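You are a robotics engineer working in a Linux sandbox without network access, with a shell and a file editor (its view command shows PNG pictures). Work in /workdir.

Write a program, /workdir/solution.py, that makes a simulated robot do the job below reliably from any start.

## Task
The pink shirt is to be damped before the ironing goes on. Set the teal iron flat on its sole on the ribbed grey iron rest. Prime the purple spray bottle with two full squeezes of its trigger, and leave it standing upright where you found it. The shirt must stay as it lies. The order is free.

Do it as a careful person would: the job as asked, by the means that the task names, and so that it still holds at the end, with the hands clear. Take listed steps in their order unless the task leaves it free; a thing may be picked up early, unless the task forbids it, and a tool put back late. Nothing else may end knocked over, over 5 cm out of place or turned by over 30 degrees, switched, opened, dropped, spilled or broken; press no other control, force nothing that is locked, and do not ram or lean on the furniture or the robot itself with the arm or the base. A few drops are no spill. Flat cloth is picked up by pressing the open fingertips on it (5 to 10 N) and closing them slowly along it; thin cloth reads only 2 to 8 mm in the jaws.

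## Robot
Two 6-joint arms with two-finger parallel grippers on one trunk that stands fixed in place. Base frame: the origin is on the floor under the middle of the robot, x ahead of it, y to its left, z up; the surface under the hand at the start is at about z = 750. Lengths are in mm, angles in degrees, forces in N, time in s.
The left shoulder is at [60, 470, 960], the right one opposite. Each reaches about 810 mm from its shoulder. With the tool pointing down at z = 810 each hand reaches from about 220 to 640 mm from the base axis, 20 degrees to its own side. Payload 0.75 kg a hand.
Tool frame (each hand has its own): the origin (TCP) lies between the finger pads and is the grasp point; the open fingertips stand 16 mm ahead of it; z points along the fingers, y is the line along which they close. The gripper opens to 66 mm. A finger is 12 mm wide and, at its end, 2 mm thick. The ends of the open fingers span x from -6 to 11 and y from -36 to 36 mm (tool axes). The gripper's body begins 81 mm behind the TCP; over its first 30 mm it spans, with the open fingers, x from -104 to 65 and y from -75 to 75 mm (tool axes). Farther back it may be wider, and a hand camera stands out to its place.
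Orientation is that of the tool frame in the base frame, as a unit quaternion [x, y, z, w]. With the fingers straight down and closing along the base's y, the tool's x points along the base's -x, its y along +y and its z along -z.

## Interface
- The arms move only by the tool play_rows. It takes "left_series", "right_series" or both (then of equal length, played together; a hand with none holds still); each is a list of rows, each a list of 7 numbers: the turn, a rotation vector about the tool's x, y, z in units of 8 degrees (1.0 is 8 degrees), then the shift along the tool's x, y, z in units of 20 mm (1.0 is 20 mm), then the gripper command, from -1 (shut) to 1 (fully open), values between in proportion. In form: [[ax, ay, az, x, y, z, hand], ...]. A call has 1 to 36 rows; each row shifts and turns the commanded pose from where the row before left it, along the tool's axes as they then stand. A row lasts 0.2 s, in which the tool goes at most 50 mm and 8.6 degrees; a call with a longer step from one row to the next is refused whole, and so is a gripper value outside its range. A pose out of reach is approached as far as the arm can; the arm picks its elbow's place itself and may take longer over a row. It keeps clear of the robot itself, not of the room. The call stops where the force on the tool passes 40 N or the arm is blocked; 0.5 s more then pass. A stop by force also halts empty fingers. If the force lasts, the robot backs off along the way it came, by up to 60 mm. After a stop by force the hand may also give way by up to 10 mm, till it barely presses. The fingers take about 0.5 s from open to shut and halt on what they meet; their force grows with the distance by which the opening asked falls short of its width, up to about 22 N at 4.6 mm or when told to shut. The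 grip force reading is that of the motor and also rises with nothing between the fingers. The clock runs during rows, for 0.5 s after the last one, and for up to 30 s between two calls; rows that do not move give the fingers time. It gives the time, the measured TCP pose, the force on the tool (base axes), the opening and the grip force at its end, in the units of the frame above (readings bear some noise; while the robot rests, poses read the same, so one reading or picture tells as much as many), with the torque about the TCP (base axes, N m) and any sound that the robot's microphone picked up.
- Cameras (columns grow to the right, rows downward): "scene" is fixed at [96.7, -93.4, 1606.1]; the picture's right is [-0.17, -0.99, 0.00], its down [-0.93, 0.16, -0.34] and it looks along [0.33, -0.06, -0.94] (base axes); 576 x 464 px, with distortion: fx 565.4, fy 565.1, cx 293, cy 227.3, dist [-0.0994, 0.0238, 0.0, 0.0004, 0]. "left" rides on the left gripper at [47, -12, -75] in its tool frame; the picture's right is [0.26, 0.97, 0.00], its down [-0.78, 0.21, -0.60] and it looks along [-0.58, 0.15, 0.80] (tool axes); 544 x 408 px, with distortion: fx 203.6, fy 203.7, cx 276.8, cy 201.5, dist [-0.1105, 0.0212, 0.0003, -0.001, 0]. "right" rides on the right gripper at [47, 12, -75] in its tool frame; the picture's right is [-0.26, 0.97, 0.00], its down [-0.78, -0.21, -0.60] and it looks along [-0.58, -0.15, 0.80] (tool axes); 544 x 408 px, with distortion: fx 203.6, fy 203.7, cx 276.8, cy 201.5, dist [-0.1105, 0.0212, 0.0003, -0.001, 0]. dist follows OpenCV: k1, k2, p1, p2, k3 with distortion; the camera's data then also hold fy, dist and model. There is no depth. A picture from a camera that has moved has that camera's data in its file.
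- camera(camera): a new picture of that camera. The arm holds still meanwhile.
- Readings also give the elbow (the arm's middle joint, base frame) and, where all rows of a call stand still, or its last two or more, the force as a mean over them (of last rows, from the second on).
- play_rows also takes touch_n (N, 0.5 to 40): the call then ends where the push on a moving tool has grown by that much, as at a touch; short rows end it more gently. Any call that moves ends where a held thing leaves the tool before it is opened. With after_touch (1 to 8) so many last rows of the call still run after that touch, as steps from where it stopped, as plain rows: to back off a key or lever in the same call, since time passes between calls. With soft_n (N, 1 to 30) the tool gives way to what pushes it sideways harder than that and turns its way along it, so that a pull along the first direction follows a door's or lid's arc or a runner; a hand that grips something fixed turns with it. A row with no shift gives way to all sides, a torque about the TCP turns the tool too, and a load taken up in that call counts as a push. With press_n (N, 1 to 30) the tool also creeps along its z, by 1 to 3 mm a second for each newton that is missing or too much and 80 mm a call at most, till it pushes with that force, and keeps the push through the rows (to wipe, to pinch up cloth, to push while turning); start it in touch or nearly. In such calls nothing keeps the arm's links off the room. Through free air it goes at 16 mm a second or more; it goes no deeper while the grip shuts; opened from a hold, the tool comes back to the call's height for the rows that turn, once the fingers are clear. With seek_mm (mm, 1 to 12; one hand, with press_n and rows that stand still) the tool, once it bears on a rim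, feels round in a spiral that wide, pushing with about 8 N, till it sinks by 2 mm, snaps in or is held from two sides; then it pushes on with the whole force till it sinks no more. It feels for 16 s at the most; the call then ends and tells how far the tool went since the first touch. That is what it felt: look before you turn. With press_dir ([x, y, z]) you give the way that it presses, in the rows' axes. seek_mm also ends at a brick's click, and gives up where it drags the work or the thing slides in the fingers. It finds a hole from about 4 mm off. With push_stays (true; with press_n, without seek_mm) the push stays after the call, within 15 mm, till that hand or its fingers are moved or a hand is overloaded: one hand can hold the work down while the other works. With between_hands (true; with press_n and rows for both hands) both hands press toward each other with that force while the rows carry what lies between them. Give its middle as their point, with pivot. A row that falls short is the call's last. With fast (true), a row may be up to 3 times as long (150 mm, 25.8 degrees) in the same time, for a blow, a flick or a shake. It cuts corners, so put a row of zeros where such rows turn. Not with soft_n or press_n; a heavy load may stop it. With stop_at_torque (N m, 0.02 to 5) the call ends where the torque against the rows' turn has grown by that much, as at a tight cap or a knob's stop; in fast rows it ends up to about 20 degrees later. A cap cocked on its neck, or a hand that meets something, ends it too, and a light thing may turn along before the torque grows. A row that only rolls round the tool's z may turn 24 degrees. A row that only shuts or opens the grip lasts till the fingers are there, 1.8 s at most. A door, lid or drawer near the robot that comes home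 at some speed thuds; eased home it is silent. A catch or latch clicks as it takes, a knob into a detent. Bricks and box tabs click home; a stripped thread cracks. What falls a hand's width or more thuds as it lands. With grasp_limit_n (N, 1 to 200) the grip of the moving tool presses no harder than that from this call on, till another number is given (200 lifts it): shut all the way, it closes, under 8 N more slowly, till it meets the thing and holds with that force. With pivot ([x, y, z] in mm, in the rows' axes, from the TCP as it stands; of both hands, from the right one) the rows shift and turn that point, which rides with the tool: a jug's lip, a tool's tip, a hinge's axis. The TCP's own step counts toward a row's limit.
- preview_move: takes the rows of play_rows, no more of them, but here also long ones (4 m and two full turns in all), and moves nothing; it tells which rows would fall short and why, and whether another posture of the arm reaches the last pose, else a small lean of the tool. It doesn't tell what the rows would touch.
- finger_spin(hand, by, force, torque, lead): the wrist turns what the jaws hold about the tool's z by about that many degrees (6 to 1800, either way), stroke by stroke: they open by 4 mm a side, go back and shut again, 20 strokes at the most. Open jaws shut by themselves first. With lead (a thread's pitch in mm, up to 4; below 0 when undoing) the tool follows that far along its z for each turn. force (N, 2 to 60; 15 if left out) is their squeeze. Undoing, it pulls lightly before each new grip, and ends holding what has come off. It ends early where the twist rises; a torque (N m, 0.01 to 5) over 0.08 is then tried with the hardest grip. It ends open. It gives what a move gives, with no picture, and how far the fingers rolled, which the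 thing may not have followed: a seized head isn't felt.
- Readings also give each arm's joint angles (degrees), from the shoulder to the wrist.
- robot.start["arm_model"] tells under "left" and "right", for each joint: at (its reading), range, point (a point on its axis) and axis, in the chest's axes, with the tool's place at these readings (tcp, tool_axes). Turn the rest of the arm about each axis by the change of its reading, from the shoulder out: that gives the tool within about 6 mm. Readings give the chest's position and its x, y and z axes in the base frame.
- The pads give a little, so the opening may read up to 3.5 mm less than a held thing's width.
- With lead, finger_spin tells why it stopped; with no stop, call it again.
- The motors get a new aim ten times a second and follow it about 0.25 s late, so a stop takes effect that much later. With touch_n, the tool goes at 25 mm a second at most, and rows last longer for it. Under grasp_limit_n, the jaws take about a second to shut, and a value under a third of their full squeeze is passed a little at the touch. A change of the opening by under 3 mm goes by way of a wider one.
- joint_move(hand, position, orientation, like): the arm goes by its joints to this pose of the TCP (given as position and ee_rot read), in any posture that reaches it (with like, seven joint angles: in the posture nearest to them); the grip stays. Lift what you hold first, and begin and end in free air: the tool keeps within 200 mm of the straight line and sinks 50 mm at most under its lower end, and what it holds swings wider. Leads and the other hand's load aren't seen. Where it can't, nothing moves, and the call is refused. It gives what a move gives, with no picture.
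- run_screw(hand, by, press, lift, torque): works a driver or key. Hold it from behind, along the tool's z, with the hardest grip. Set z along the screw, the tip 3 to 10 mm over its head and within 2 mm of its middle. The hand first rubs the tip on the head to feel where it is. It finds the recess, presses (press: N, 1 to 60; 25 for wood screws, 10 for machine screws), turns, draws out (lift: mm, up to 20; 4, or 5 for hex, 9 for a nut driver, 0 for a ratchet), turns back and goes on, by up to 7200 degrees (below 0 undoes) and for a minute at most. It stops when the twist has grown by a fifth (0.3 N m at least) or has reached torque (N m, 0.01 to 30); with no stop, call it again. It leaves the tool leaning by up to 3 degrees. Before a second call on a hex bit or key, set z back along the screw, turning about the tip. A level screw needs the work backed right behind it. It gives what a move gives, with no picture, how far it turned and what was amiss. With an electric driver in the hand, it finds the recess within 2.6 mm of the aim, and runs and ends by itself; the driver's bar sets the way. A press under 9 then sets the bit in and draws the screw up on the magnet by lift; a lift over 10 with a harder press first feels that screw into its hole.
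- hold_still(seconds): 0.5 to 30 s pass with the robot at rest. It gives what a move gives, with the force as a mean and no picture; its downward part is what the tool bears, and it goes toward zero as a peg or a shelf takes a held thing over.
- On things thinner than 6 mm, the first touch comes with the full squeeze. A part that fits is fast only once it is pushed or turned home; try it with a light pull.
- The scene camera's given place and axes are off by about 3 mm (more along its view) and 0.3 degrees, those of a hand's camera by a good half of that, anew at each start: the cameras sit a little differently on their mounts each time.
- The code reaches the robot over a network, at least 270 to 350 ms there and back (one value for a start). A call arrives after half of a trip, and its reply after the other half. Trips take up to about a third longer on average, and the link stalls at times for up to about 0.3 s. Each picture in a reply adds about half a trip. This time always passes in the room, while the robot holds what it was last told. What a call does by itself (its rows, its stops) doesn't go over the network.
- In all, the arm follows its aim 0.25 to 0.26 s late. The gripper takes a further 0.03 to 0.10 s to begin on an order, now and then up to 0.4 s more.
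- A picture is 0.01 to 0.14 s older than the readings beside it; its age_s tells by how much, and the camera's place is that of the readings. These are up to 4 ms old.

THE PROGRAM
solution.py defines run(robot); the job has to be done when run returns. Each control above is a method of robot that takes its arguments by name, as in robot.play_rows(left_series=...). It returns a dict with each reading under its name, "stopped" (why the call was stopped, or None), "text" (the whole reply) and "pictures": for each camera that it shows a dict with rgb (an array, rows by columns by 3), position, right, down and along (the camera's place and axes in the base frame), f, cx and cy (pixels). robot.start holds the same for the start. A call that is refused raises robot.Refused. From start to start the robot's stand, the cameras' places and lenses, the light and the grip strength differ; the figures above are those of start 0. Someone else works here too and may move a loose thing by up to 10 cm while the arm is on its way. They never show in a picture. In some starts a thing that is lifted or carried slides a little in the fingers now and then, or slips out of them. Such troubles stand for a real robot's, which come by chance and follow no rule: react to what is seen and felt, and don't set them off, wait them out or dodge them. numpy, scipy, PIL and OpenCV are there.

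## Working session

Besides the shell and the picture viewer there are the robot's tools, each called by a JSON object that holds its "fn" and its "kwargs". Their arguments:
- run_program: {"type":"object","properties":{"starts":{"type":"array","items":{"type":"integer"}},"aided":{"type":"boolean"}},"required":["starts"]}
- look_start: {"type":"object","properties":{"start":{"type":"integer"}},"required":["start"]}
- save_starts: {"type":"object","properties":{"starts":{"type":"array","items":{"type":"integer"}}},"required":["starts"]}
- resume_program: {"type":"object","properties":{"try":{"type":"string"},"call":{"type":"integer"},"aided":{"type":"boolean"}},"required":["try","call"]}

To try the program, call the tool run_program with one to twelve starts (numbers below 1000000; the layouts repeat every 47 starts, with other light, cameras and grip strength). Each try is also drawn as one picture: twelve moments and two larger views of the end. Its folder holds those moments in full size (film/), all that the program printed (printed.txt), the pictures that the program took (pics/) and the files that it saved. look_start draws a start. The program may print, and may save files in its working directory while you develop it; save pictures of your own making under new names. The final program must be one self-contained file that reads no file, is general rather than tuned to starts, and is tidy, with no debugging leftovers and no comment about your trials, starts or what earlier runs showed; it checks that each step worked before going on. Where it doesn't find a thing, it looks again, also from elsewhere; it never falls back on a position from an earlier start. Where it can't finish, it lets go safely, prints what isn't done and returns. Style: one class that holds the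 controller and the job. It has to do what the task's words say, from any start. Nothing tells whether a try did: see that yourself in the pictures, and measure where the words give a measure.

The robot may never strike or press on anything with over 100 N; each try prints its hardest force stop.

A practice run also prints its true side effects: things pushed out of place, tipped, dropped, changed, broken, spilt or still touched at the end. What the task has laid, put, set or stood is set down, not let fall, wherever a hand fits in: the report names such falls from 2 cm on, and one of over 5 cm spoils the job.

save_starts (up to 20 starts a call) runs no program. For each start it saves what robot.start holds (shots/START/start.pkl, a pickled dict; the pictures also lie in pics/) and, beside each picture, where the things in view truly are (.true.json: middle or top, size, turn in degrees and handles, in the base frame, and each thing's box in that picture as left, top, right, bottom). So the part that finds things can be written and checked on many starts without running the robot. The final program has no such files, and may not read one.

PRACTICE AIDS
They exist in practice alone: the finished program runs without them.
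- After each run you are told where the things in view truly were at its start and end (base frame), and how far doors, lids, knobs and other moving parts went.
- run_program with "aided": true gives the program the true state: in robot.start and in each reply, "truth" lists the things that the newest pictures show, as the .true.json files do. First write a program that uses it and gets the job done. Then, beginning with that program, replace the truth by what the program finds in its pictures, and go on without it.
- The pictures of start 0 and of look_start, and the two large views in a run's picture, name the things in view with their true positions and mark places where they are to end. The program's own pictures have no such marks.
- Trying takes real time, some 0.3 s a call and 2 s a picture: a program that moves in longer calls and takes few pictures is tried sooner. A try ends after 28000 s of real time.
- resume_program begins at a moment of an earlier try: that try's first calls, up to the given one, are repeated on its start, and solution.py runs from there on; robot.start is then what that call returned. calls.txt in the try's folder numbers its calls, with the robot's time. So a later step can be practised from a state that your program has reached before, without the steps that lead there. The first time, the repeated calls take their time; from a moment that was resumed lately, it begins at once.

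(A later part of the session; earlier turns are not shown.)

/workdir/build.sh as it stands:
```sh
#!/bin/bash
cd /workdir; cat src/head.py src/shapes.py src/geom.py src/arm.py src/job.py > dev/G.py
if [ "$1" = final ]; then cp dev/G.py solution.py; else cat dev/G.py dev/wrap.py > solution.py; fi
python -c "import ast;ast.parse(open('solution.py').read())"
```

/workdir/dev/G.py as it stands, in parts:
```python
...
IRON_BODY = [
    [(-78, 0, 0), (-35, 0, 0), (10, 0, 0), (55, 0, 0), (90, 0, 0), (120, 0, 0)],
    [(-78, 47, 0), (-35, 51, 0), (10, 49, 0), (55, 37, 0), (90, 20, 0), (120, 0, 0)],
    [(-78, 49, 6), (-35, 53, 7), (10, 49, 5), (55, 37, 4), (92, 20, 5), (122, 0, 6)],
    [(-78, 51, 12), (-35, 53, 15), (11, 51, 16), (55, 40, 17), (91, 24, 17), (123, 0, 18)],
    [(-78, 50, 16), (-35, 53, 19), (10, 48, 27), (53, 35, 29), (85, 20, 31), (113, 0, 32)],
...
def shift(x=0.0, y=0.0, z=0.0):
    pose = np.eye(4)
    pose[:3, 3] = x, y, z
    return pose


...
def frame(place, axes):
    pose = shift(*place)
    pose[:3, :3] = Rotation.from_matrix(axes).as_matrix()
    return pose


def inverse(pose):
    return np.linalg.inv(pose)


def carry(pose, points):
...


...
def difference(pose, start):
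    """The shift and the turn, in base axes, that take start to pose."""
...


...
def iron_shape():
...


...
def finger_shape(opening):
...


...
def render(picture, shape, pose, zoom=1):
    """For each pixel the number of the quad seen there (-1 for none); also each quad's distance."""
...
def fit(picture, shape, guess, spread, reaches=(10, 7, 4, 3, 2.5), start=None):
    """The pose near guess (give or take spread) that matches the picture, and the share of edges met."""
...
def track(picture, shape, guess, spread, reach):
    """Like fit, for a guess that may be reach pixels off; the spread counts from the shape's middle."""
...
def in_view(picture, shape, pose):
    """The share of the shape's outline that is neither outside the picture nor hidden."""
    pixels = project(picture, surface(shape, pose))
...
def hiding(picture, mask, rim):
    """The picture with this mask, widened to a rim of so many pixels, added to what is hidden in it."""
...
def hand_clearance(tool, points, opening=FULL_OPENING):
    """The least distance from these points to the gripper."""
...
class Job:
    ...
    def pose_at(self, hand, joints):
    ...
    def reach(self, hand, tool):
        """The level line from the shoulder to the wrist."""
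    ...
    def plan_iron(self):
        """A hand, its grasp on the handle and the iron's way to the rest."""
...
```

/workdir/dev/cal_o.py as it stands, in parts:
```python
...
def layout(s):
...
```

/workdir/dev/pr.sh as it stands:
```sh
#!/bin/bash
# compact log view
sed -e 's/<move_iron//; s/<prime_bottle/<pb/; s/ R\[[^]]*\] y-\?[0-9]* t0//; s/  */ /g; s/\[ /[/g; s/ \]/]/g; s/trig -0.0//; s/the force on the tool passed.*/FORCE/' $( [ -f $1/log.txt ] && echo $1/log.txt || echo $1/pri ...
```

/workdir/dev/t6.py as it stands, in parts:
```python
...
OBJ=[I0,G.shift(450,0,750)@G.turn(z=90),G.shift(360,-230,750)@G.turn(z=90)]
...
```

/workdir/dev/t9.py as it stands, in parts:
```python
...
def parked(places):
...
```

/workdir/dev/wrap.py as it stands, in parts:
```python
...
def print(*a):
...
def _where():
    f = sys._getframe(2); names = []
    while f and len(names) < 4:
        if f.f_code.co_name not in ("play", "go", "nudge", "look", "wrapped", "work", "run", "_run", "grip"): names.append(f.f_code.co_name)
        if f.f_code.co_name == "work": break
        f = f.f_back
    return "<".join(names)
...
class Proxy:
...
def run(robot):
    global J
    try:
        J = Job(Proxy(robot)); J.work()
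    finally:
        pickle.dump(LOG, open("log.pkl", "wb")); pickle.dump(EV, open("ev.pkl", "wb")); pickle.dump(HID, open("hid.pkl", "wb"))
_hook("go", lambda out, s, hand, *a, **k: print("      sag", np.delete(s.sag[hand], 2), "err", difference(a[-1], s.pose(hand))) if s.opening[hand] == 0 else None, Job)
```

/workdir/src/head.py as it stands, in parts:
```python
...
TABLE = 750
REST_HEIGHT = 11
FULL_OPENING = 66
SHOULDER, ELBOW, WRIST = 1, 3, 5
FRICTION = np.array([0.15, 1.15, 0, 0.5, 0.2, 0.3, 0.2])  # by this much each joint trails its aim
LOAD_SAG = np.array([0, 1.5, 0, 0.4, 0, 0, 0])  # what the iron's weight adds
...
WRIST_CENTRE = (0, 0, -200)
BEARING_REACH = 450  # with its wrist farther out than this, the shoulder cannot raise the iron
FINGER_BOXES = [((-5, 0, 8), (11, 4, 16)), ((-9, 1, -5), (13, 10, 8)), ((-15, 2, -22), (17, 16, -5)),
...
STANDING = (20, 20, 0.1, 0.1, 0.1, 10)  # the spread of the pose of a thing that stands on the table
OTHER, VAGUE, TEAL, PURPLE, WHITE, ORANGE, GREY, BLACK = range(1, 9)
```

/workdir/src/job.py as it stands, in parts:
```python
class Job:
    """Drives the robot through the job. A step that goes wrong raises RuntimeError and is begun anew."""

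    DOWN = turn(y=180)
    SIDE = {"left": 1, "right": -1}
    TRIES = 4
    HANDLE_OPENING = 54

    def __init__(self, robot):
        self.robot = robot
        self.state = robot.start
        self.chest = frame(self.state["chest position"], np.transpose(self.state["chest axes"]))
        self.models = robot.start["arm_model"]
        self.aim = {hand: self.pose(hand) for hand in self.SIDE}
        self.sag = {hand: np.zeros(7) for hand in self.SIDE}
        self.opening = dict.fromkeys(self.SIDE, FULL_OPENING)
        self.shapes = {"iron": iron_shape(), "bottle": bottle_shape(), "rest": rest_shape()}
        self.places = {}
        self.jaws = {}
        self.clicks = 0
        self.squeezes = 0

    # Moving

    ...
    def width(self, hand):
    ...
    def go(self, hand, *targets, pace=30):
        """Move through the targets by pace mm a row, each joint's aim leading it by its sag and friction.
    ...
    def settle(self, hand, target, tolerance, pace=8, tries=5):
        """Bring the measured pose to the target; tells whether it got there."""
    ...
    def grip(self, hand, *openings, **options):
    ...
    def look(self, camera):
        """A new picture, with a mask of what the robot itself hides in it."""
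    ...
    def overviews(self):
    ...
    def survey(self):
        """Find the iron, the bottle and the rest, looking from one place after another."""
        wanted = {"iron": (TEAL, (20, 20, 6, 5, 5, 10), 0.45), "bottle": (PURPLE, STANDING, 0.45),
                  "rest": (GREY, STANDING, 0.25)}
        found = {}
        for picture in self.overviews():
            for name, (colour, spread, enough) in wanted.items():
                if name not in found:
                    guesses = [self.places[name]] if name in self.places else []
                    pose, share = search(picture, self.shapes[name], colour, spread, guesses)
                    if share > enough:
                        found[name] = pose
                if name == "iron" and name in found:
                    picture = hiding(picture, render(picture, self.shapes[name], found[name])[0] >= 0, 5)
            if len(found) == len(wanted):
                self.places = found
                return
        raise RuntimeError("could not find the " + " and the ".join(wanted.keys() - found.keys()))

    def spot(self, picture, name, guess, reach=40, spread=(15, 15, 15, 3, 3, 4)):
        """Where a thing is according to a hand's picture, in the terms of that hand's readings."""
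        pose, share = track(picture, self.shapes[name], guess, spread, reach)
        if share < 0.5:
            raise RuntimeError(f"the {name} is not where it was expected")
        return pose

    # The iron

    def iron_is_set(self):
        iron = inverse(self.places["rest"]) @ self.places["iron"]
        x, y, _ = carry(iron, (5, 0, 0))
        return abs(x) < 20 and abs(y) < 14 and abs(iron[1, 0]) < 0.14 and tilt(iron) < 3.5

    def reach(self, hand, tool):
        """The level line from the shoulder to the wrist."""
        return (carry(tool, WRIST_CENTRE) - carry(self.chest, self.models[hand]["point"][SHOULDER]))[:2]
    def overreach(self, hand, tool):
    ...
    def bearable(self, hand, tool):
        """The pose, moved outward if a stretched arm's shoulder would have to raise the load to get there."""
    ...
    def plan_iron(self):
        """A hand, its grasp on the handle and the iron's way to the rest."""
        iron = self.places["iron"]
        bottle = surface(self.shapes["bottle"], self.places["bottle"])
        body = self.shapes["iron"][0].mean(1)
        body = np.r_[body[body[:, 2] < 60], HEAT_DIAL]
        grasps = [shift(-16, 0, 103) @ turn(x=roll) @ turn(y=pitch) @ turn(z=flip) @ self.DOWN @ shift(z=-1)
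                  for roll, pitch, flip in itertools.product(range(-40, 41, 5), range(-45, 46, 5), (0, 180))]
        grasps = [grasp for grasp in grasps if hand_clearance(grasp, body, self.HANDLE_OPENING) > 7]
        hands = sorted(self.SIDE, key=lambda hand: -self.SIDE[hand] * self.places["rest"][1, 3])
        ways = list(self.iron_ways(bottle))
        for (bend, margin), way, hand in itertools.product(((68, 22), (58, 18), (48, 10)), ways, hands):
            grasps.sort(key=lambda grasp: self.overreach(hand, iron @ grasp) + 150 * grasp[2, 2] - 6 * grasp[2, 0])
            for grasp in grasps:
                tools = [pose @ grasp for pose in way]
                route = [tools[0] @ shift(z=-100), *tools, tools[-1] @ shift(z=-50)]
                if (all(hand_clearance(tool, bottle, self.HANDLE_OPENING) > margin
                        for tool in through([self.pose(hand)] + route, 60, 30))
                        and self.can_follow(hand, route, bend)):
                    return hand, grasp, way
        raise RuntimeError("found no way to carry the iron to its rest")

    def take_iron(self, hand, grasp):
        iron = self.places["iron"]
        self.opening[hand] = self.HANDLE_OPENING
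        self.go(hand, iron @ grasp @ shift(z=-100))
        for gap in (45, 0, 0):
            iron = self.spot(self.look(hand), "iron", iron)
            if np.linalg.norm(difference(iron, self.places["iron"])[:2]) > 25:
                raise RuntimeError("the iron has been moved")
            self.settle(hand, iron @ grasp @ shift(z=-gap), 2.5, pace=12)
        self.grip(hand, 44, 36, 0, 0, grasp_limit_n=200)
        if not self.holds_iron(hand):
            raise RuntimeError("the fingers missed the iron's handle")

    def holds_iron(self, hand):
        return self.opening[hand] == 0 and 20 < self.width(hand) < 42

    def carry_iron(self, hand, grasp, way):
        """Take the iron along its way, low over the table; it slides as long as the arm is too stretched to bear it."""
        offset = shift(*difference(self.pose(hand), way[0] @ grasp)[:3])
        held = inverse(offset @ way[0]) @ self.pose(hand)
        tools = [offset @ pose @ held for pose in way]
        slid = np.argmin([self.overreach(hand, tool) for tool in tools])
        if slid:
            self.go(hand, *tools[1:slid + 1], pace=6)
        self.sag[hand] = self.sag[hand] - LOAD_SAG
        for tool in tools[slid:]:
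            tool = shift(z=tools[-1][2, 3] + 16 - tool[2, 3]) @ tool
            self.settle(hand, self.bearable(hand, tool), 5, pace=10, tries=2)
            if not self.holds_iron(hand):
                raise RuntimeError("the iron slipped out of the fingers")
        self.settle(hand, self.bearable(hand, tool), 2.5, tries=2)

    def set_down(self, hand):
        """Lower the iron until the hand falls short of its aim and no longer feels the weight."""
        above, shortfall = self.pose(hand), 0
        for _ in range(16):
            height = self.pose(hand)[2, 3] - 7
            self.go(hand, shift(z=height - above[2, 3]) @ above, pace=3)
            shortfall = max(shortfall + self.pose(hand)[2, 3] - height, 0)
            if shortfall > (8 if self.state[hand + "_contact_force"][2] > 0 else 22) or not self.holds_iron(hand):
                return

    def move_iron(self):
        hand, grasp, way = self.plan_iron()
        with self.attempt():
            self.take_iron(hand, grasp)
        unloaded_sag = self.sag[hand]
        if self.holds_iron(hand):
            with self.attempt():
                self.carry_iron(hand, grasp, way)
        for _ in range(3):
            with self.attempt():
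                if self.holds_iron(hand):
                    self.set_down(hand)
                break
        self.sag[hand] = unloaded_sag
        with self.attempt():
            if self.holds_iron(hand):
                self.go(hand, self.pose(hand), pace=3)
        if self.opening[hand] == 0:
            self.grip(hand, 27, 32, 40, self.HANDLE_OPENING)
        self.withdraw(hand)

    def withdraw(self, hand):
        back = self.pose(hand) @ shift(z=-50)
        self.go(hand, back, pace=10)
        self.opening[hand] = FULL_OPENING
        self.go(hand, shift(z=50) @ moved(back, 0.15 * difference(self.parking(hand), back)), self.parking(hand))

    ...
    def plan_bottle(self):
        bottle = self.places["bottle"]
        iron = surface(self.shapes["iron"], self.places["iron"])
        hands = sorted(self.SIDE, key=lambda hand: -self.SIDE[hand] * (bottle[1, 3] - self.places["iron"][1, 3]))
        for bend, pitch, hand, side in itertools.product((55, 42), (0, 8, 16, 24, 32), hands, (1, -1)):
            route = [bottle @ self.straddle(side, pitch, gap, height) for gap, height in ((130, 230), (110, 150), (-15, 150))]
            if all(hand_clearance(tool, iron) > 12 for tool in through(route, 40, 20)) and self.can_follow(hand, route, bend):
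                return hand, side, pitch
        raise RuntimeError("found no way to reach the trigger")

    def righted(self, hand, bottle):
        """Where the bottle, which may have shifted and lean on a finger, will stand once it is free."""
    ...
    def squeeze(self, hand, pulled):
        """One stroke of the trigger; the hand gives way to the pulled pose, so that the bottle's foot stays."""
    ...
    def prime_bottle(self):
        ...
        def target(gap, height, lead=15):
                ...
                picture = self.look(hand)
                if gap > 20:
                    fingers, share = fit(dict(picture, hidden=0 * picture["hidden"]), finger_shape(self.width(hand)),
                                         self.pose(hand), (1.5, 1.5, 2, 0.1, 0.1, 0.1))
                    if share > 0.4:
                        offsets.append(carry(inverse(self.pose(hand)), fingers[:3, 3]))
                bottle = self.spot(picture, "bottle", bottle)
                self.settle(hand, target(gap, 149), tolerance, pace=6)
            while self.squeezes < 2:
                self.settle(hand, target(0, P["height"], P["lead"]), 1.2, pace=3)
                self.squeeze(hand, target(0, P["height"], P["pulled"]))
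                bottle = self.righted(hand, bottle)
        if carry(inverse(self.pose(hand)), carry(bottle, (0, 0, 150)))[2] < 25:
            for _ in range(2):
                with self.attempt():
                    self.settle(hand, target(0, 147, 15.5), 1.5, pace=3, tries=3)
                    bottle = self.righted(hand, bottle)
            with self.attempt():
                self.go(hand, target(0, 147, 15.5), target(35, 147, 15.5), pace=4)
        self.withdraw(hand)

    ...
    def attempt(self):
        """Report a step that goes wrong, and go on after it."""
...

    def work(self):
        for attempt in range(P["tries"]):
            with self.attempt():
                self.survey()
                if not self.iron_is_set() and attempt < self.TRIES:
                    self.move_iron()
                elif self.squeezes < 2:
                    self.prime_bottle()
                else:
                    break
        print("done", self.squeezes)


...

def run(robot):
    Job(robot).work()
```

View /workdir/view/log.png

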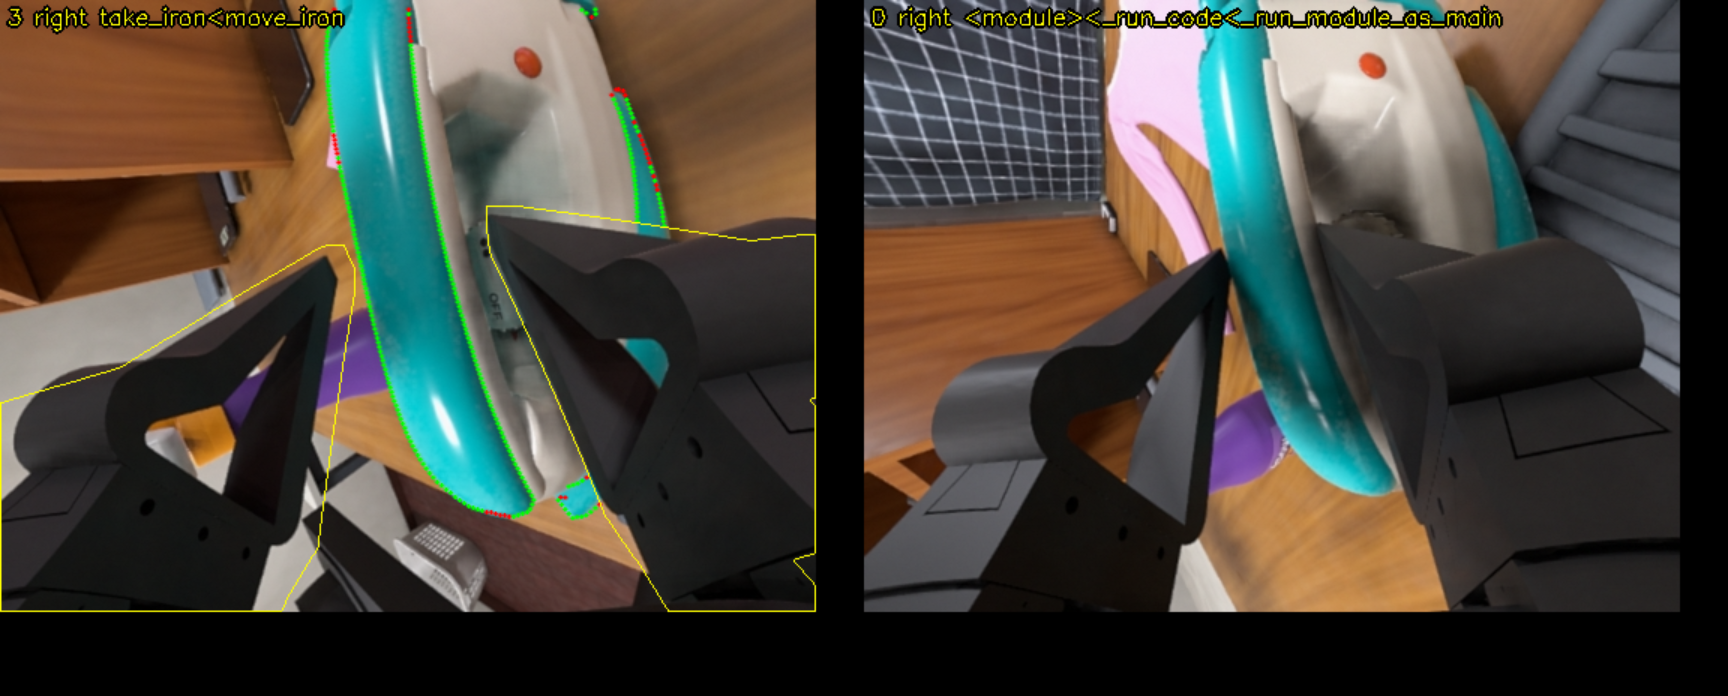

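```bash
cd /workdir; cat > dev/t13.py <<'EOF'
import sys,pickle; sys.path.insert(0,'dev')
import G,numpy as np
from scipy.spatial.transform import Rotation as Rot
np.set_printoptions(precision=1,suppress=True,linewidth=200)
S=G.iron_shape()
def pose(st,h='right'): return G.frame(st[h+'_position'],Rot.from_quat(st[h+'_ee_rot']).as_matrix())
def pic(L,i):
    tag,c,r,st=L[i]; p=r['pictures'][c]; T=pose(r) if 'right_position' in r else pose(st)
    w=r.get('right_width',st['right_width'])
    return G.hiding(p,G.render(p,G.finger_shape(w),T)[0]>=0,13),T
L=pickle.load(open('runs/018_start19/log.pkl','rb')); EV=pickle.load(open('runs/018_start19/ev.pkl','rb'))
iron=[o[0] for k,n,g,o in EV if k==3][0]; p,T=pic(L,3); g0=G.inverse(iron)@T
print('grasp before',g0[:3,3], 'z axis',g0[:3,2])
L2=pickle.load(open('runs/022_start19/log.pkl','rb')); p,T2=pic(L2,0)
seen,share=G.track(p,S,T2@G.inverse(g0),(15,15,15,5,5,5),30); g1=G.inverse(seen)@T2
print('after',g1[:3,3],share,G.difference(g1,g0))
for g in (g0,g1):
    # handle axis point nearest to the TCP, in tool axes
    P=G.carry(G.inverse(g),[(x,0,103) for x in range(-60,20)]); i=np.abs(P[:,0]).argmin(); print('handle axis in tool',P[i], 'at x',i-60)
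EOF
python dev/t13.py; for s in 10 11 13 14 16 17 20; do echo start $s; dev/pr.sh runs/018_start$s 1,400 400 | grep -E "PLAN r|take_iron r n4.*w 3|carry_iron r" | sed 's/B\[[^]]*\] y-\?[0-9]* t[0-9]*//; s/settle<//' | head -5 | cut -c1-150; done
```

```text
grasp before [-17.6   2.  103.4] z axis [-0.6 -0.5 -0.6]
after [ -8.9   9.7 108.5] 0.8327645051194539 [ 8.8  7.7  5.1 -5.9  3.3 -5.1]
handle axis in tool [ 0.3 -1.3  2. ] at x -19
handle axis in tool [ 0.  -3.2 14. ] at x -18
start 10
PLAN right [-35. 35. 0.] 9 [403.8 -185.8 761.] yaw 90.2 tilt 0.0
 . 31.0 take_iron r n4 [529.4 -54.9 867.8] F [-1 1 1] w 32.5 33.2 [41.5 37.1 83.8 0.5 14.4 -124.8] I[510, -55, 817] y178 t6 z745   
 . 35.4 carry_iron r n18 [488.6 -112.5 868.4] F [5 6 -3] w 32.5 33.0 [50. 30.8 96. -64. 33.4 -34.3] I[482, -108, 820] y144 t2 z755   
 . 37.4 carry_iron r n6 [486.4 -114.4 890.9] F [2 2 -13] w 32.5 32.7 [50. 28.1 95.4 -58.3 35.4 -40.] I[479, -110, 842] y143 t4 z775   
 . 39.4 carry_iron r n6 [471.9 -132.5 889.9] F [0 0 -14] w 32.5 33.4 [52.6 28.1 96.1 -59.5 45.2 -30.] I[466, -126, 841] y132 t3 z777   
start 11
PLAN right [-40. 35. 0.] 9 [411.9 -129.7 761.] yaw 90.2 tilt 0.0
 . 27.3 take_iron r n4 [539.3 -19.8 855.4] F [0 2 0] w 32.0 32.5 [42.1 43.9 73.2 11.7 18.8 -126.2] I[510, -7, 817] y178 t6 z745   
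 . 32.0 carry_iron r n19 [481.4 -90.6 862.6] F [1 -1 -3] w 31.6 32.6 [53.5 35. 89.4 -59.7 40.9 -21.3] I[457, -58, 821] y136 t2 z757   
 . 34.1 carry_iron r n6 [488. -86.6 879.2] F [1 2 -11] w 31.6 33.4 [53.3 35. 85.1 -54.5 44.4 -26.1] I[465, -54, 838] y134 t2 z774   
 . 36.2 carry_iron r n6 [472. -101.8 884.7] F [-6 -9 -12] w 31.6 32.9 [55.7 34.9 84.9 -55.2 54.2 -17.5] I[454, -67, 844] y123 t1 z783   
start 13
PLAN right [-40. 35. 0.] 9 [458.6 -128.5 761.] yaw 89.7 tilt 0.0
 . 34.2 take_iron r n4 [582.5 -16.3 865.6] F [-4 -3 0] w 32.6 20.9 [39.7 49.8 60.4 10.7 24.3 -134.5] I[560, -7, 817] y178 t6 z745   
 . 38.8 carry_iron r n19 [525.9 -89.8 869.1] F [1 2 -5] w 32.7 21.0 [50.1 39.7 79.7 -57.1 42.6 -35.7] I[517, -70, 820] y133 t2 z757   
 . 40.9 carry_iron r n6 [532. -83.2 890.] F [-8 -10 -12] w 32.7 20.3 [50. 39.7 74.7 -51.6 46.1 -41.6] I[522, -64, 841] y132 t3 z776   
 . 43.0 carry_iron r n6 [517.2 -99.8 890.6] F [5 6 -12] w 32.7 20.8 [52. 39.7 75.3 -53.9 54.7 -31.1] I[512, -79, 842] y122 t2 z779   
start 14
PLAN right [-35. 40. 0.] 9 [461.8 -184.8 761.] yaw 89.1 tilt 0.0
 . 28.9 take_iron r n4 [586.7 -66. 862.3] F [3 3 1] w 32.4 29.1 [37.5 44.2 71.5 -0.2 19.1 -122.3] I[560, -57, 817] y179 t6 z745   
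 . 33.6 carry_iron r n19 [528.8 -137.6 867.8] F [-1 -1 -1] w 32.4 28.7 [47.7 36.7 86. -60.7 44.8 -28.9] I[517, -114, 820] y134 t0 z760   
 . 35.5 carry_iron r n5 [533.9 -136.6 879.9] F [-2 -4 -10] w 32.4 29.1 [47.2 36.8 82.5 -55.6 47.4 -33.3] I[522, -113, 832] y131 t2 z770   
 . 37.7 carry_iron r n6 [514.2 -152.4 880.6] F [-2 -2 -10] w 32.4 29.3 [49.4 36.7 82.8 -55.5 56.7 -25.] I[506, -128, 833] y121 t1 z773   
start 16
PLAN right [-35. 35. 0.] 9 [411.4 -184.9 761.] yaw 89.6 tilt 0.0
 . 29.3 take_iron r n4 [528.4 -50. 868.5] F [-1 -2 0] w 32.5 30.0 [41.5 37.5 82.5 4.2 15.8 -125.1] I[510, -54, 817] y178 t6 z745   
 . 33.2 carry_iron r n15 [486.9 -102.7 877.3] F [5 5 -1] w 32.7 30.3 [50.2 30.1 94.8 -59.9 32.5 -35.8] I[487, -103, 821] y147 t4 z754   
 . 35.1 carry_iron r n5 [483.9 -109.3 887.3] F [6 9 -11] w 32.7 30.1 [50.2 28.6 94.5 -55.5 35.2 -38.8] I[483, -109, 831] y145 t4 z762   
 . 36.6 carry_iron r n4 [484.3 -109.3 891.3] F [1 0 -14] w 32.7 30.3 [50.2 28.2 94.4 -55.2 35.3 -40.1] I[484, -110, 835] y145 t4 z766   
start 17
PLAN right [-40. 35. 0.] 9 [413.4 -129.6 761.] yaw 90.1 tilt 0.0
 . 28.3 take_iron r n4 [529.3 -0.3 861.4] F [1 1 0] w 31.8 32.8 [44.6 44.1 72.4 4.4 17.4 -122.9] I[510, -6, 817] y178 t6 z745   
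 . 33.4 carry_iron r n21 [470.3 -74.8 872.] F [2 5 0] w 32.3 33.3 [56.2 35.4 87.3 -59.8 44.4 -25.4] I[456, -69, 822] y135 t5 z753   
 . 35.5 carry_iron r n6 [477.3 -69.2 891.8] F [-5 -9 -10] w 32.2 33.1 [56. 35.4 82.7 -55.2 47.9 -30.7] I[464, -63, 840] y132 t4 z775   
 . 37.7 carry_iron r n6 [460.7 -83.8 897.4] F [1 4 -8] w 32.2 32.9 [58.4 35.4 82.2 -55.5 57.6 -22.2] I[450, -76, 844] y122 t4 z781   
start 20
PLAN right [-35. 40. 0.] 9 [466.4 -182.8 761.] yaw 89.8 tilt 0.0
 . 25.8 take_iron r n4 [587.4 -67.5 855.9] F [3 2 0] w 32.3 32.9 [37.4 45.4 69.5 -0.4 22.3 -128.6] I[560, -57, 817] y178 t6 z745   
 . 30.9 carry_iron r n21 [530.1 -136.9 867.1] F [-4 -6 0] w 32.6 32.7 [46.8 36.7 84.7 -55.6 44.2 -41.4] I[511, -111, 820] y135 t1 z760   
 . 32.9 carry_iron r n5 [534.1 -142.1 875.] F [-5 -5 -8] w 32.6 33.5 [46.1 36.8 81.8 -50.8 47.4 -44.5] I[516, -116, 829] y131 t2 z766   
 . 34.9 carry_iron r n6 [520.2 -154.3 880.] F [5 6 -6] w 32.6 32.8 [48.1 36.9 81.4 -52.6 56.1 -35.] I[507, -127, 833] y121 t0 z773   
```

```bash
cd /workdir; ./build.sh; cat > dev/t14.py <<'EOF'
from t9 import *
j=parked({})
for name,q in (('19a2 stall',[44.4,28.7,0,94.4,-40.1,30.3,-27.9]),('19a3 slow',[36.9,27.2,0,97,11.1,18.3,96.3]),('10 ok',[50,30.8,0,96,-64,33.4,-34.3]),('16 slow',[50.2,30.1,0,94.8,-59.9,32.5,-35.8]),('0 ok',[39.6,25.6,0,98.5,-1.6,24,-116.7])):
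    T=j.pose_at('right',np.array(q,float)); sh=G.carry(j.chest,j.models['right']['point'][1])
    print(name,'wrist',round(np.linalg.norm(j.reach('right',T))),'tcp',round(np.linalg.norm((T[:3,3]-sh)[:2])))
for s in range(6):
    L=G.shift(*layout(s)); j=parked(dict(zip(('iron','bottle','rest'),[L@T for T in OBJ])))
    out=j.plan_iron(); tools=[p@out[1] for p in out[2]]
    body=j.shapes['iron'][0].mean(1); body=np.r_[body[body[:,2]<60],G.HEAT_DIAL]
    print(s,np.round([np.linalg.norm(j.reach(out[0],t)) for t in tools]),'clear',[round(G.hand_clearance(out[1]@G.shift(z=d),body,w),1) for d,w in ((0,54),(9,44),(11,44),(11,32),(11,54))])
EOF
python dev/t14.py; for s in 12 15 18 21; do echo start $s; dev/pr.sh runs/018_start$s 1,400 400 | grep -E "PLAN r|take_iron r n4.*w 3|carry_iron r|Setb" | sed 's/B\[[^]]*\] y-\?[0-9]* t[0-9]*//; s/settle<//' | head -7 | cut -c1-150; done
```

```text
19a2 stall wrist 447 tcp 554
19a3 slow wrist 438 tcp 561
10 ok wrist 445 tcp 558
16 slow wrist 448 tcp 563
0 ok wrist 432 tcp 537
0 [455. 431. 412. 397. 387. 381. 378. 377. 377.] clear [np.float64(11.9), np.float64(9.3), np.float64(8.3), np.float64(11.2), np.float64(4.7)]
1 [551. 529. 513. 505. 502. 503. 509. 516. 525.] clear [np.float64(8.6), np.float64(8.4), np.float64(7.3), np.float64(9.4), np.float64(3.4)]
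2 [520. 501. 489. 483. 482. 485. 491. 498. 506.] clear [np.float64(9.9), np.float64(7.2), np.float64(6.9), np.float64(10.1), np.float64(2.2)]
3 [459. 436. 420. 410. 405. 405. 409. 414. 420.] clear [np.float64(9.2), np.float64(7.6), np.float64(6.9), np.float64(12.2), np.float64(2.3)]
4 [482. 465. 455. 450. 451. 455. 461. 469. 476.] clear [np.float64(9.9), np.float64(7.2), np.float64(6.9), np.float64(10.1), np.float64(2.2)]
5 [514. 494. 480. 473. 472. 475. 481. 490. 498.] clear [np.float64(8.6), np.float64(8.4), np.float64(7.3), np.float64(9.4), np.float64(3.4)]
start 12
PLAN right [-25. 25. 0.] 9 [358. -233.3 761.] yaw 90.1 tilt 0.0
 . 28.4 take_iron r n4 [484. -111.9 862.8] F [0 -2 -1] w 32.9 33.1 [38. 29.5 91.9 12.5 29.2 -141.4] I[460, -107, 817] y178 t6 z745   
 . 30.9 carry_iron r n8 [472.5 -132.1 864.4] F [6 2 -5] w 32.9 32.4 [39.7 25.6 98.6 -2.7 25.1 -117.9] I[450, -123, 818] y168 t5 z749   
 . 33.0 carry_iron r n6 [467.3 -133.9 890.] F [-1 0 -12] w 32.8 32.9 [40. 22.5 97.6 -2.6 30.2 -117.1] I[447, -126, 843] y166 t3 z776   
 . 35.0 carry_iron r n6 [456.4 -150.5 892.2] F [8 7 -9] w 32.8 32.9 [42.3 19.6 102.3 -17.7 29.9 -92.7] I[439, -138, 845] y155 t2 z782   
 . 37.1 carry_iron r n6 [441.6 -169.6 893.4] F [4 4 -13] w 32.8 33.1 [44.6 17. 106.4 -29.7 33. -71.] I[427, -154, 847] y144 t1 z786   
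 . 39.3 carry_iron r n6 [427.1 -188.4 893.3] F [6 7 -11] w 32.8 33.1 [46.9 15.3 109.3 -37.4 38.5 -53.4] I[416, -171, 847] y133 t0 z788   
start 15
PLAN right [-35. 30. 0.] 9 [363. -187.8 761.] yaw 89.8 tilt 0.0
 . 26.2 take_iron r n4 [487. -64.7 867.5] F [0 0 -1] w 32.3 32.4 [41.3 31.8 91.6 22.4 17.2 -139.8] I[460, -57, 817] y178 t6 z745   
 . 28.4 carry_iron r n7 [475.9 -83. 868.6] F [9 8 -3] w 32.3 33.3 [44. 28.2 98.3 -14.1 12.2 -94.9] I[454, -71, 819] y167 t4 z750   
 . 30.4 carry_iron r n5 [470.9 -85.6 880.9] F [4 4 -15] w 32.3 33.1 [44.3 26.4 97.9 -12.9 16.1 -95.5] I[449, -75, 831] y167 t5 z760   
 . 32.5 carry_iron r n6 [458.8 -103.3 888.1] F [4 2 -11] w 32.3 33.4 [47.3 23. 102.7 -42. 19.4 -57.6] I[442, -89, 840] y156 t3 z775   
 . 34.5 carry_iron r n6 [444.4 -121.9 884.9] F [2 1 -13] w 32.3 32.4 [50.6 21.8 105.6 -55.1 27.7 -34.6] I[433, -103, 839] y144 t2 z776   
 . 36.7 carry_iron r n6 [430.4 -140.1 886.6] F [4 4 -11] w 32.3 32.8 [53.6 20.8 107.3 -58.4 36.9 -21.5] I[424, -119, 842] y134 t2 z780   
start 18
PLAN right [-25. 30. -0.] 9 [366. -236.4 761.] yaw 90.1 tilt 0.0
 . 26.1 take_iron r n4 [479.9 -111.7 856.9] F [-1 0 0] w 32.6 33.0 [40.6 29.2 94.3 -1. 25.2 -129.5] I[461, -108, 817] y178 t6 z745   
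 . 28.1 carry_iron r n6 [478.6 -112.6 876.4] F [0 1 -13] w 32.5 33.3 [40.5 27.1 93.2 -0.4 29. -129.9] I[460, -110, 836] y177 t5 z766   
 . 30.2 carry_iron r n6 [468.2 -131.4 881.1] F [3 2 -13] w 32.5 33.1 [42.6 23.6 98.5 -16.8 28.2 -104.5] I[449, -124, 839] y167 t4 z770   
 . 32.2 carry_iron r n6 [453.3 -148.8 882.5] F [9 10 -9] w 32.5 32.6 [45. 21. 102.9 -30.3 30.8 -80.9] I[433, -137, 839] y156 t5 z769   
 . 34.3 carry_iron r n6 [437.7 -169.7 881.1] F [6 8 -10] w 32.5 33.1 [47.2 19.2 106.1 -38.2 36.4 -63.3] I[417, -155, 835] y145 t5 z765   
 . 36.4 carry_iron r n6 [422.5 -188.1 881.5] F [3 0 -10] w 32.5 32.4 [49.2 18. 108.2 -41.7 42.7 -49.7] I[403, -172, 833] y134 t5 z764   
start 21
PLAN right [-35. 30. 0.] 9 [364.6 -180. 761.] yaw 90.0 tilt 0.0
 . 27.5 take_iron r n4 [483.3 -59.7 864.9] F [-5 -5 1] w 32.4 32.4 [42.5 32.3 90.7 15.7 18. -136.7] I[460, -56, 817] y178 t6 z745   
 . 30.0 carry_iron r n8 [471.3 -79.5 866.8] F [5 7 0] w 32.4 32.6 [45.1 28.6 97.1 -17.3 15.2 -95.4] I[451, -74, 818] y167 t5 z748   
 . 32.0 carry_iron r n6 [467.5 -80.3 885.7] F [8 8 -11] w 32.4 32.8 [45.4 26.3 96.2 -14.7 19.4 -97.1] I[446, -75, 837] y167 t6 z764   
 . 34.0 carry_iron r n6 [454.7 -99.2 891.] F [7 8 -10] w 32.4 32.6 [48.3 23. 101.2 -39.3 22.5 -63.9] I[437, -90, 842] y156 t4 z773   
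 . 36.0 carry_iron r n6 [440.3 -118.1 890.4] F [1 -3 -13] w 32.4 32.9 [51.4 21.5 104. -50.3 30.5 -43.1] I[426, -106, 842] y144 t4 z774   
 . 38.2 carry_iron r n6 [425. -135.4 892.6] F [3 0 -11] w 32.4 33.1 [54.3 20.4 105.4 -53.3 39.3 -30.1] I[414, -121, 844] y134 t3 z777   
```

```bash
cd /workdir; python - <<'EOF'
s=open('src/job.py').read()
def rep(a,b,n=1):
    global s
    assert s.count(a)>=1,a
    s=s.replace(a,b)
def block(a,b,new):
    global s
    i=s.index(a); j=s.index(b); s=s[:i]+new+s[j:]

rep('''    TRIES = 4
    HANDLE_OPENING = 54
''','''    TRIES = 6
    WIDE, NARROW = 54, 44  # openings for passing the iron's handle, and for going deeper along it
    DEEPER = shift(z=10)
''')
rep('''    # The iron
''','''    def check_unmoved(self, *names):
        """Make sure that these things, as far as the arms leave them in sight, are still in their places."""
        picture = self.look("scene")
        for name in names:
            shape, place = self.shapes[name], self.places[name]
            pose, share = fit(picture, shape, place, STANDING)
            gone = share < self.SOUGHT[name][2] or np.linalg.norm(difference(pose, place)[:2]) > 12
            print("   unmoved", name, share, in_view(picture, shape, place), difference(pose, place))
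            if gone and in_view(picture, shape, place) > 0.3:
                raise RuntimeError(f"the {name} has been moved")

    # The iron
''')
rep('''        wanted = {"iron": (TEAL, (20, 20, 6, 5, 5, 10), 0.45), "bottle": (PURPLE, STANDING, 0.45),
                  "rest": (GREY, STANDING, 0.25)}
''','')
rep("wanted","self.SOUGHT")
rep('''    TRIES = 6
''','''    # For each thing its main colour, the spread of its pose, and the share of its edges that must be met.
    SOUGHT = {"iron": (TEAL, (20, 20, 6, 5, 5, 10), 0.45), "bottle": (PURPLE, STANDING, 0.45),
              "rest": (GREY, STANDING, 0.25)}
    TRIES = 6
''')
rep('''        grasps = [grasp for grasp in grasps if hand_clearance(grasp, body, self.HANDLE_OPENING) > 7]
''','''        grasps = [grasp for grasp in grasps if hand_clearance(grasp, body, self.WIDE) > 7
                  and hand_clearance(grasp @ self.DEEPER, body, self.NARROW) > 6]
''')
rep("tools = [pose @ grasp for pose in way]","tools = [pose @ grasp @ self.DEEPER for pose in way]")
rep("route = [tools[0] @ shift(z=-100), *tools, tools[-1] @ shift(z=-50)]","route = [tools[0] @ shift(z=-110), *tools, tools[-1] @ shift(z=-60)]")
block("    def take_iron(","    def set_down(",'''    def take_iron(self, hand, grasp):
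        """Grip the handle; returns the tool's pose in the iron's axes, as the hand's camera sees it."""
        iron = self.places["iron"]
        self.opening[hand] = self.WIDE
        self.go(hand, iron @ grasp @ shift(z=-100))
        for depth, opening in ((shift(z=-45), self.WIDE), (shift(), self.WIDE), (self.DEEPER, self.NARROW)):
            iron = self.spot(self.look(hand), "iron", iron)
            if np.linalg.norm(difference(iron, self.places["iron"])[:2]) > 30:
                raise RuntimeError("the iron has been moved")
            self.opening[hand] = opening
            self.settle(hand, iron @ grasp @ depth, 2.5, pace=12)
        self.check_unmoved("bottle", "rest")
        self.grip(hand, 36, 0, 0, grasp_limit_n=200)
        return self.check_grasp(hand, inverse(iron) @ self.pose(hand))

    def holds_iron(self, hand):
        return self.opening[hand] == 0 and 20 < self.width(hand) < 42

    def check_grasp(self, hand, grasp):
        """The grasp as it is seen now; the handle must lie well behind the fingertips."""
        if not self.holds_iron(hand):
            raise RuntimeError("the iron's handle is not between the fingers")
        iron = self.spot(self.look(hand), "iron", self.pose(hand) @ inverse(grasp), 20, (8, 8, 8, 4, 4, 4))
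        handle = carry(inverse(self.pose(hand)) @ iron, [(x, 0, HANDLE_HEIGHT) for x in range(-60, 30)])
        print("      handle in tool", handle[np.abs(handle[:, 0]).argmin()], np.abs(handle[:, 0]).argmin() - 60)
        if handle[np.abs(handle[:, 0]).argmin(), 2] > 5:
            raise RuntimeError("the iron's handle has crept toward the fingertips")
        return inverse(iron) @ self.pose(hand)

    def over_rest(self, iron, margin):
        sole = np.concatenate([np.array(IRON_BODY[1]) * [1, side, 1] for side in (1, -1)])
        return np.all(np.abs(carry(inverse(self.places["rest"]) @ iron, sole))[:, :2] < REST_REACH + margin, 1).any()

    def carry_iron(self, hand, grasp, way):
        """Take the iron along its way, low over the table.

        It slides as long as the arm is too stretched to bear it, but never into the side of the rest.
        """
        offset = shift(*difference(self.pose(hand), way[0] @ grasp)[:3])
        held = inverse(offset @ way[0]) @ self.pose(hand)
        tools = [offset @ pose @ held for pose in way]
        free = len(way) if self.over_rest(way[0], -5) else [self.over_rest(pose, 8) for pose in way].index(True)
        slid = np.argmin([self.overreach(hand, tool) for tool in tools[:max(free, 1)]])
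        if slid:
            self.go(hand, *tools[1:slid + 1], pace=6)
            self.check_grasp(hand, grasp)
        self.sag[hand] = self.sag[hand] - LOAD_SAG
        for tool in tools[slid:]:
            tool = shift(z=tools[-1][2, 3] + 16 - tool[2, 3]) @ tool
            self.settle(hand, self.bearable(hand, tool), 5, pace=10, tries=2)
            if not self.holds_iron(hand):
                raise RuntimeError("the iron slipped out of the fingers")
        self.settle(hand, self.bearable(hand, tool), 2.5, tries=2)
        self.check_grasp(hand, grasp)

''')
block("    def move_iron(","    def withdraw(",'''    def let_go(self, hand, unloaded_sag):
        for _ in range(3):
            with self.attempt():
                if self.holds_iron(hand):
                    self.set_down(hand)
                break
        self.sag[hand] = unloaded_sag
        with self.attempt():
            self.go(hand, self.pose(hand), pace=3)
        with self.attempt():
            self.grip(hand, 27, 32, 38, self.NARROW)

    def move_iron(self):
        hand, grasp, way = self.plan_iron()
        unloaded_sag = None
        with self.attempt():
            grasp = self.take_iron(hand, grasp)
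            unloaded_sag = self.sag[hand]
            self.carry_iron(hand, grasp, way)
        if self.opening[hand] == 0:
            self.let_go(hand, self.sag[hand] if unloaded_sag is None else unloaded_sag)
        with self.attempt():
            self.go(hand, self.pose(hand) @ inverse(self.DEEPER), pace=5)
        self.opening[hand] = self.WIDE
        self.withdraw(hand)

''')
rep("self.HANDLE_OPENING","self.WIDE")
rep("shift(-16, 0, 103)","shift(-16, 0, HANDLE_HEIGHT)")
rep('''            while self.squeezes < 2:
                self.settle(hand, target(0, P["height"], P["lead"]), 1.2, pace=3)
                self.squeeze(hand, target(0, P["height"], P["pulled"]))
                bottle = self.righted(hand, bottle)
''','''            while self.squeezes < 2:
                bottle = self.righted(hand, bottle)
                self.settle(hand, target(0, 161, 14), 1.2, pace=3)
                self.squeeze(hand, target(0, 161, 3))
''')
rep('''                with self.attempt():
                    self.settle(hand, target(0, 147, 15.5), 1.5, pace=3, tries=3)
                    bottle = self.righted(hand, bottle)
''','''                with self.attempt():
                    bottle = self.righted(hand, bottle)
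                with self.attempt():
                    self.settle(hand, target(0, 147, 15.5), 1.5, pace=3, tries=3)
''')
rep('''        bottle = self.places["bottle"]
        offsets = []
''','''        bottle = self.places["bottle"]
        if not self.squeezes:
            self.bottle_home = bottle
        offsets = []
''')
rep("        self.squeezes = 0\n","        self.squeezes = 0\n        self.bottle_home = None\n")
block("    def work(self):","def run(robot)",'''    def undone(self):
        """What is still amiss according to the last survey."""
        if not self.places:
            yield "the things could not be found, so nothing is checked"
        elif not self.iron_is_set():
            yield "the iron is not flat on the middle of its rest"
        if self.squeezes < 2:
            yield f"the trigger had {self.squeezes} of its 2 full squeezes"
        if self.places and self.bottle_home is not None:
            step = difference(self.places["bottle"], self.bottle_home)
            if np.linalg.norm(step[:2]) > 35 or abs(step[5]) > 25:
                yield "the bottle does not stand as it was found"

    def work(self):
        iron_tries = bottle_tries = blind_tries = 0
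        while blind_tries < 2:
            with self.attempt():
                blind_tries += 1
                self.survey()
                blind_tries = 0
                if not self.iron_is_set() and iron_tries < self.TRIES:
                    iron_tries += 1
                    self.move_iron()
                elif self.squeezes < 2 and bottle_tries < self.TRIES:
                    bottle_tries += 1
                    self.prime_bottle()
                else:
                    break
        for fault in self.undone():
            print("Not done:", fault)


''')
rep('''        found = {}
        for picture in self.overviews():''','''        known, found, self.places = self.places, {}, {}
        for picture in self.overviews():''')
rep("guesses = [self.places[name]] if name in self.places else []","guesses = [known[name]] if name in known else []")
open('src/job.py','w').write(s)
h=open('src/head.py').read()
h=h.replace("REST_HEIGHT = 11\n","REST_HEIGHT = 11\nREST_REACH = np.array([125, 65])  # half its length and width\nHANDLE_HEIGHT = 103\n").replace("BEARING_REACH = 450","BEARING_REACH = 430")
open('src/head.py','w').write(h)
w=open('dev/wrap.py').read()
w=w.replace('''        J = Job(Proxy(robot)); J.work()
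''','''        J = Job(Proxy(robot)); J.work()
        if J.places: print("RES iron", (inverse(J.places["rest"]) @ J.places["iron"])[:2, 3], "bottle", difference(J.places["bottle"], J.bottle_home)[[0, 1, 5]] if J.bottle_home is not None else None, "squeezes", J.squeezes, "clicks", J.clicks)
''').replace('"run", "_run", "grip")','"run", "_run", "grip", "<module>", "_run_code", "_run_module_as_main")')
open('dev/wrap.py','w').write(w)
EOF
./build.sh; python dev/t9.py | grep -v "   sh"
```

```text
[0. 0. 0.] right [-30.  30.  -0.] 9 90 t 0.5 clear 28
     ('left', 1, 0)
[100. 100.   0.] right [-40.  40.   0.] 9 90 t 7.9 clear 33
     ('left', 1, 0)
[100.  50.   0.] right [-35.  40.   0.] 9 90 t 0.5 clear 31
     ('left', 1, 0)
[ 0. 50.  0.] right [-35.  30.   0.] 9 90 t 0.5 clear 32
     ('left', 1, 0)
[50. 50.  0.] right [-35.  40.   0.] 9 90 t 0.5 clear 31
     ('left', 1, 0)
[ 50. 100.   0.] right [-40.  35.   0.] 9 90 t 0.5 clear 34
     ('left', 1, 0)
```

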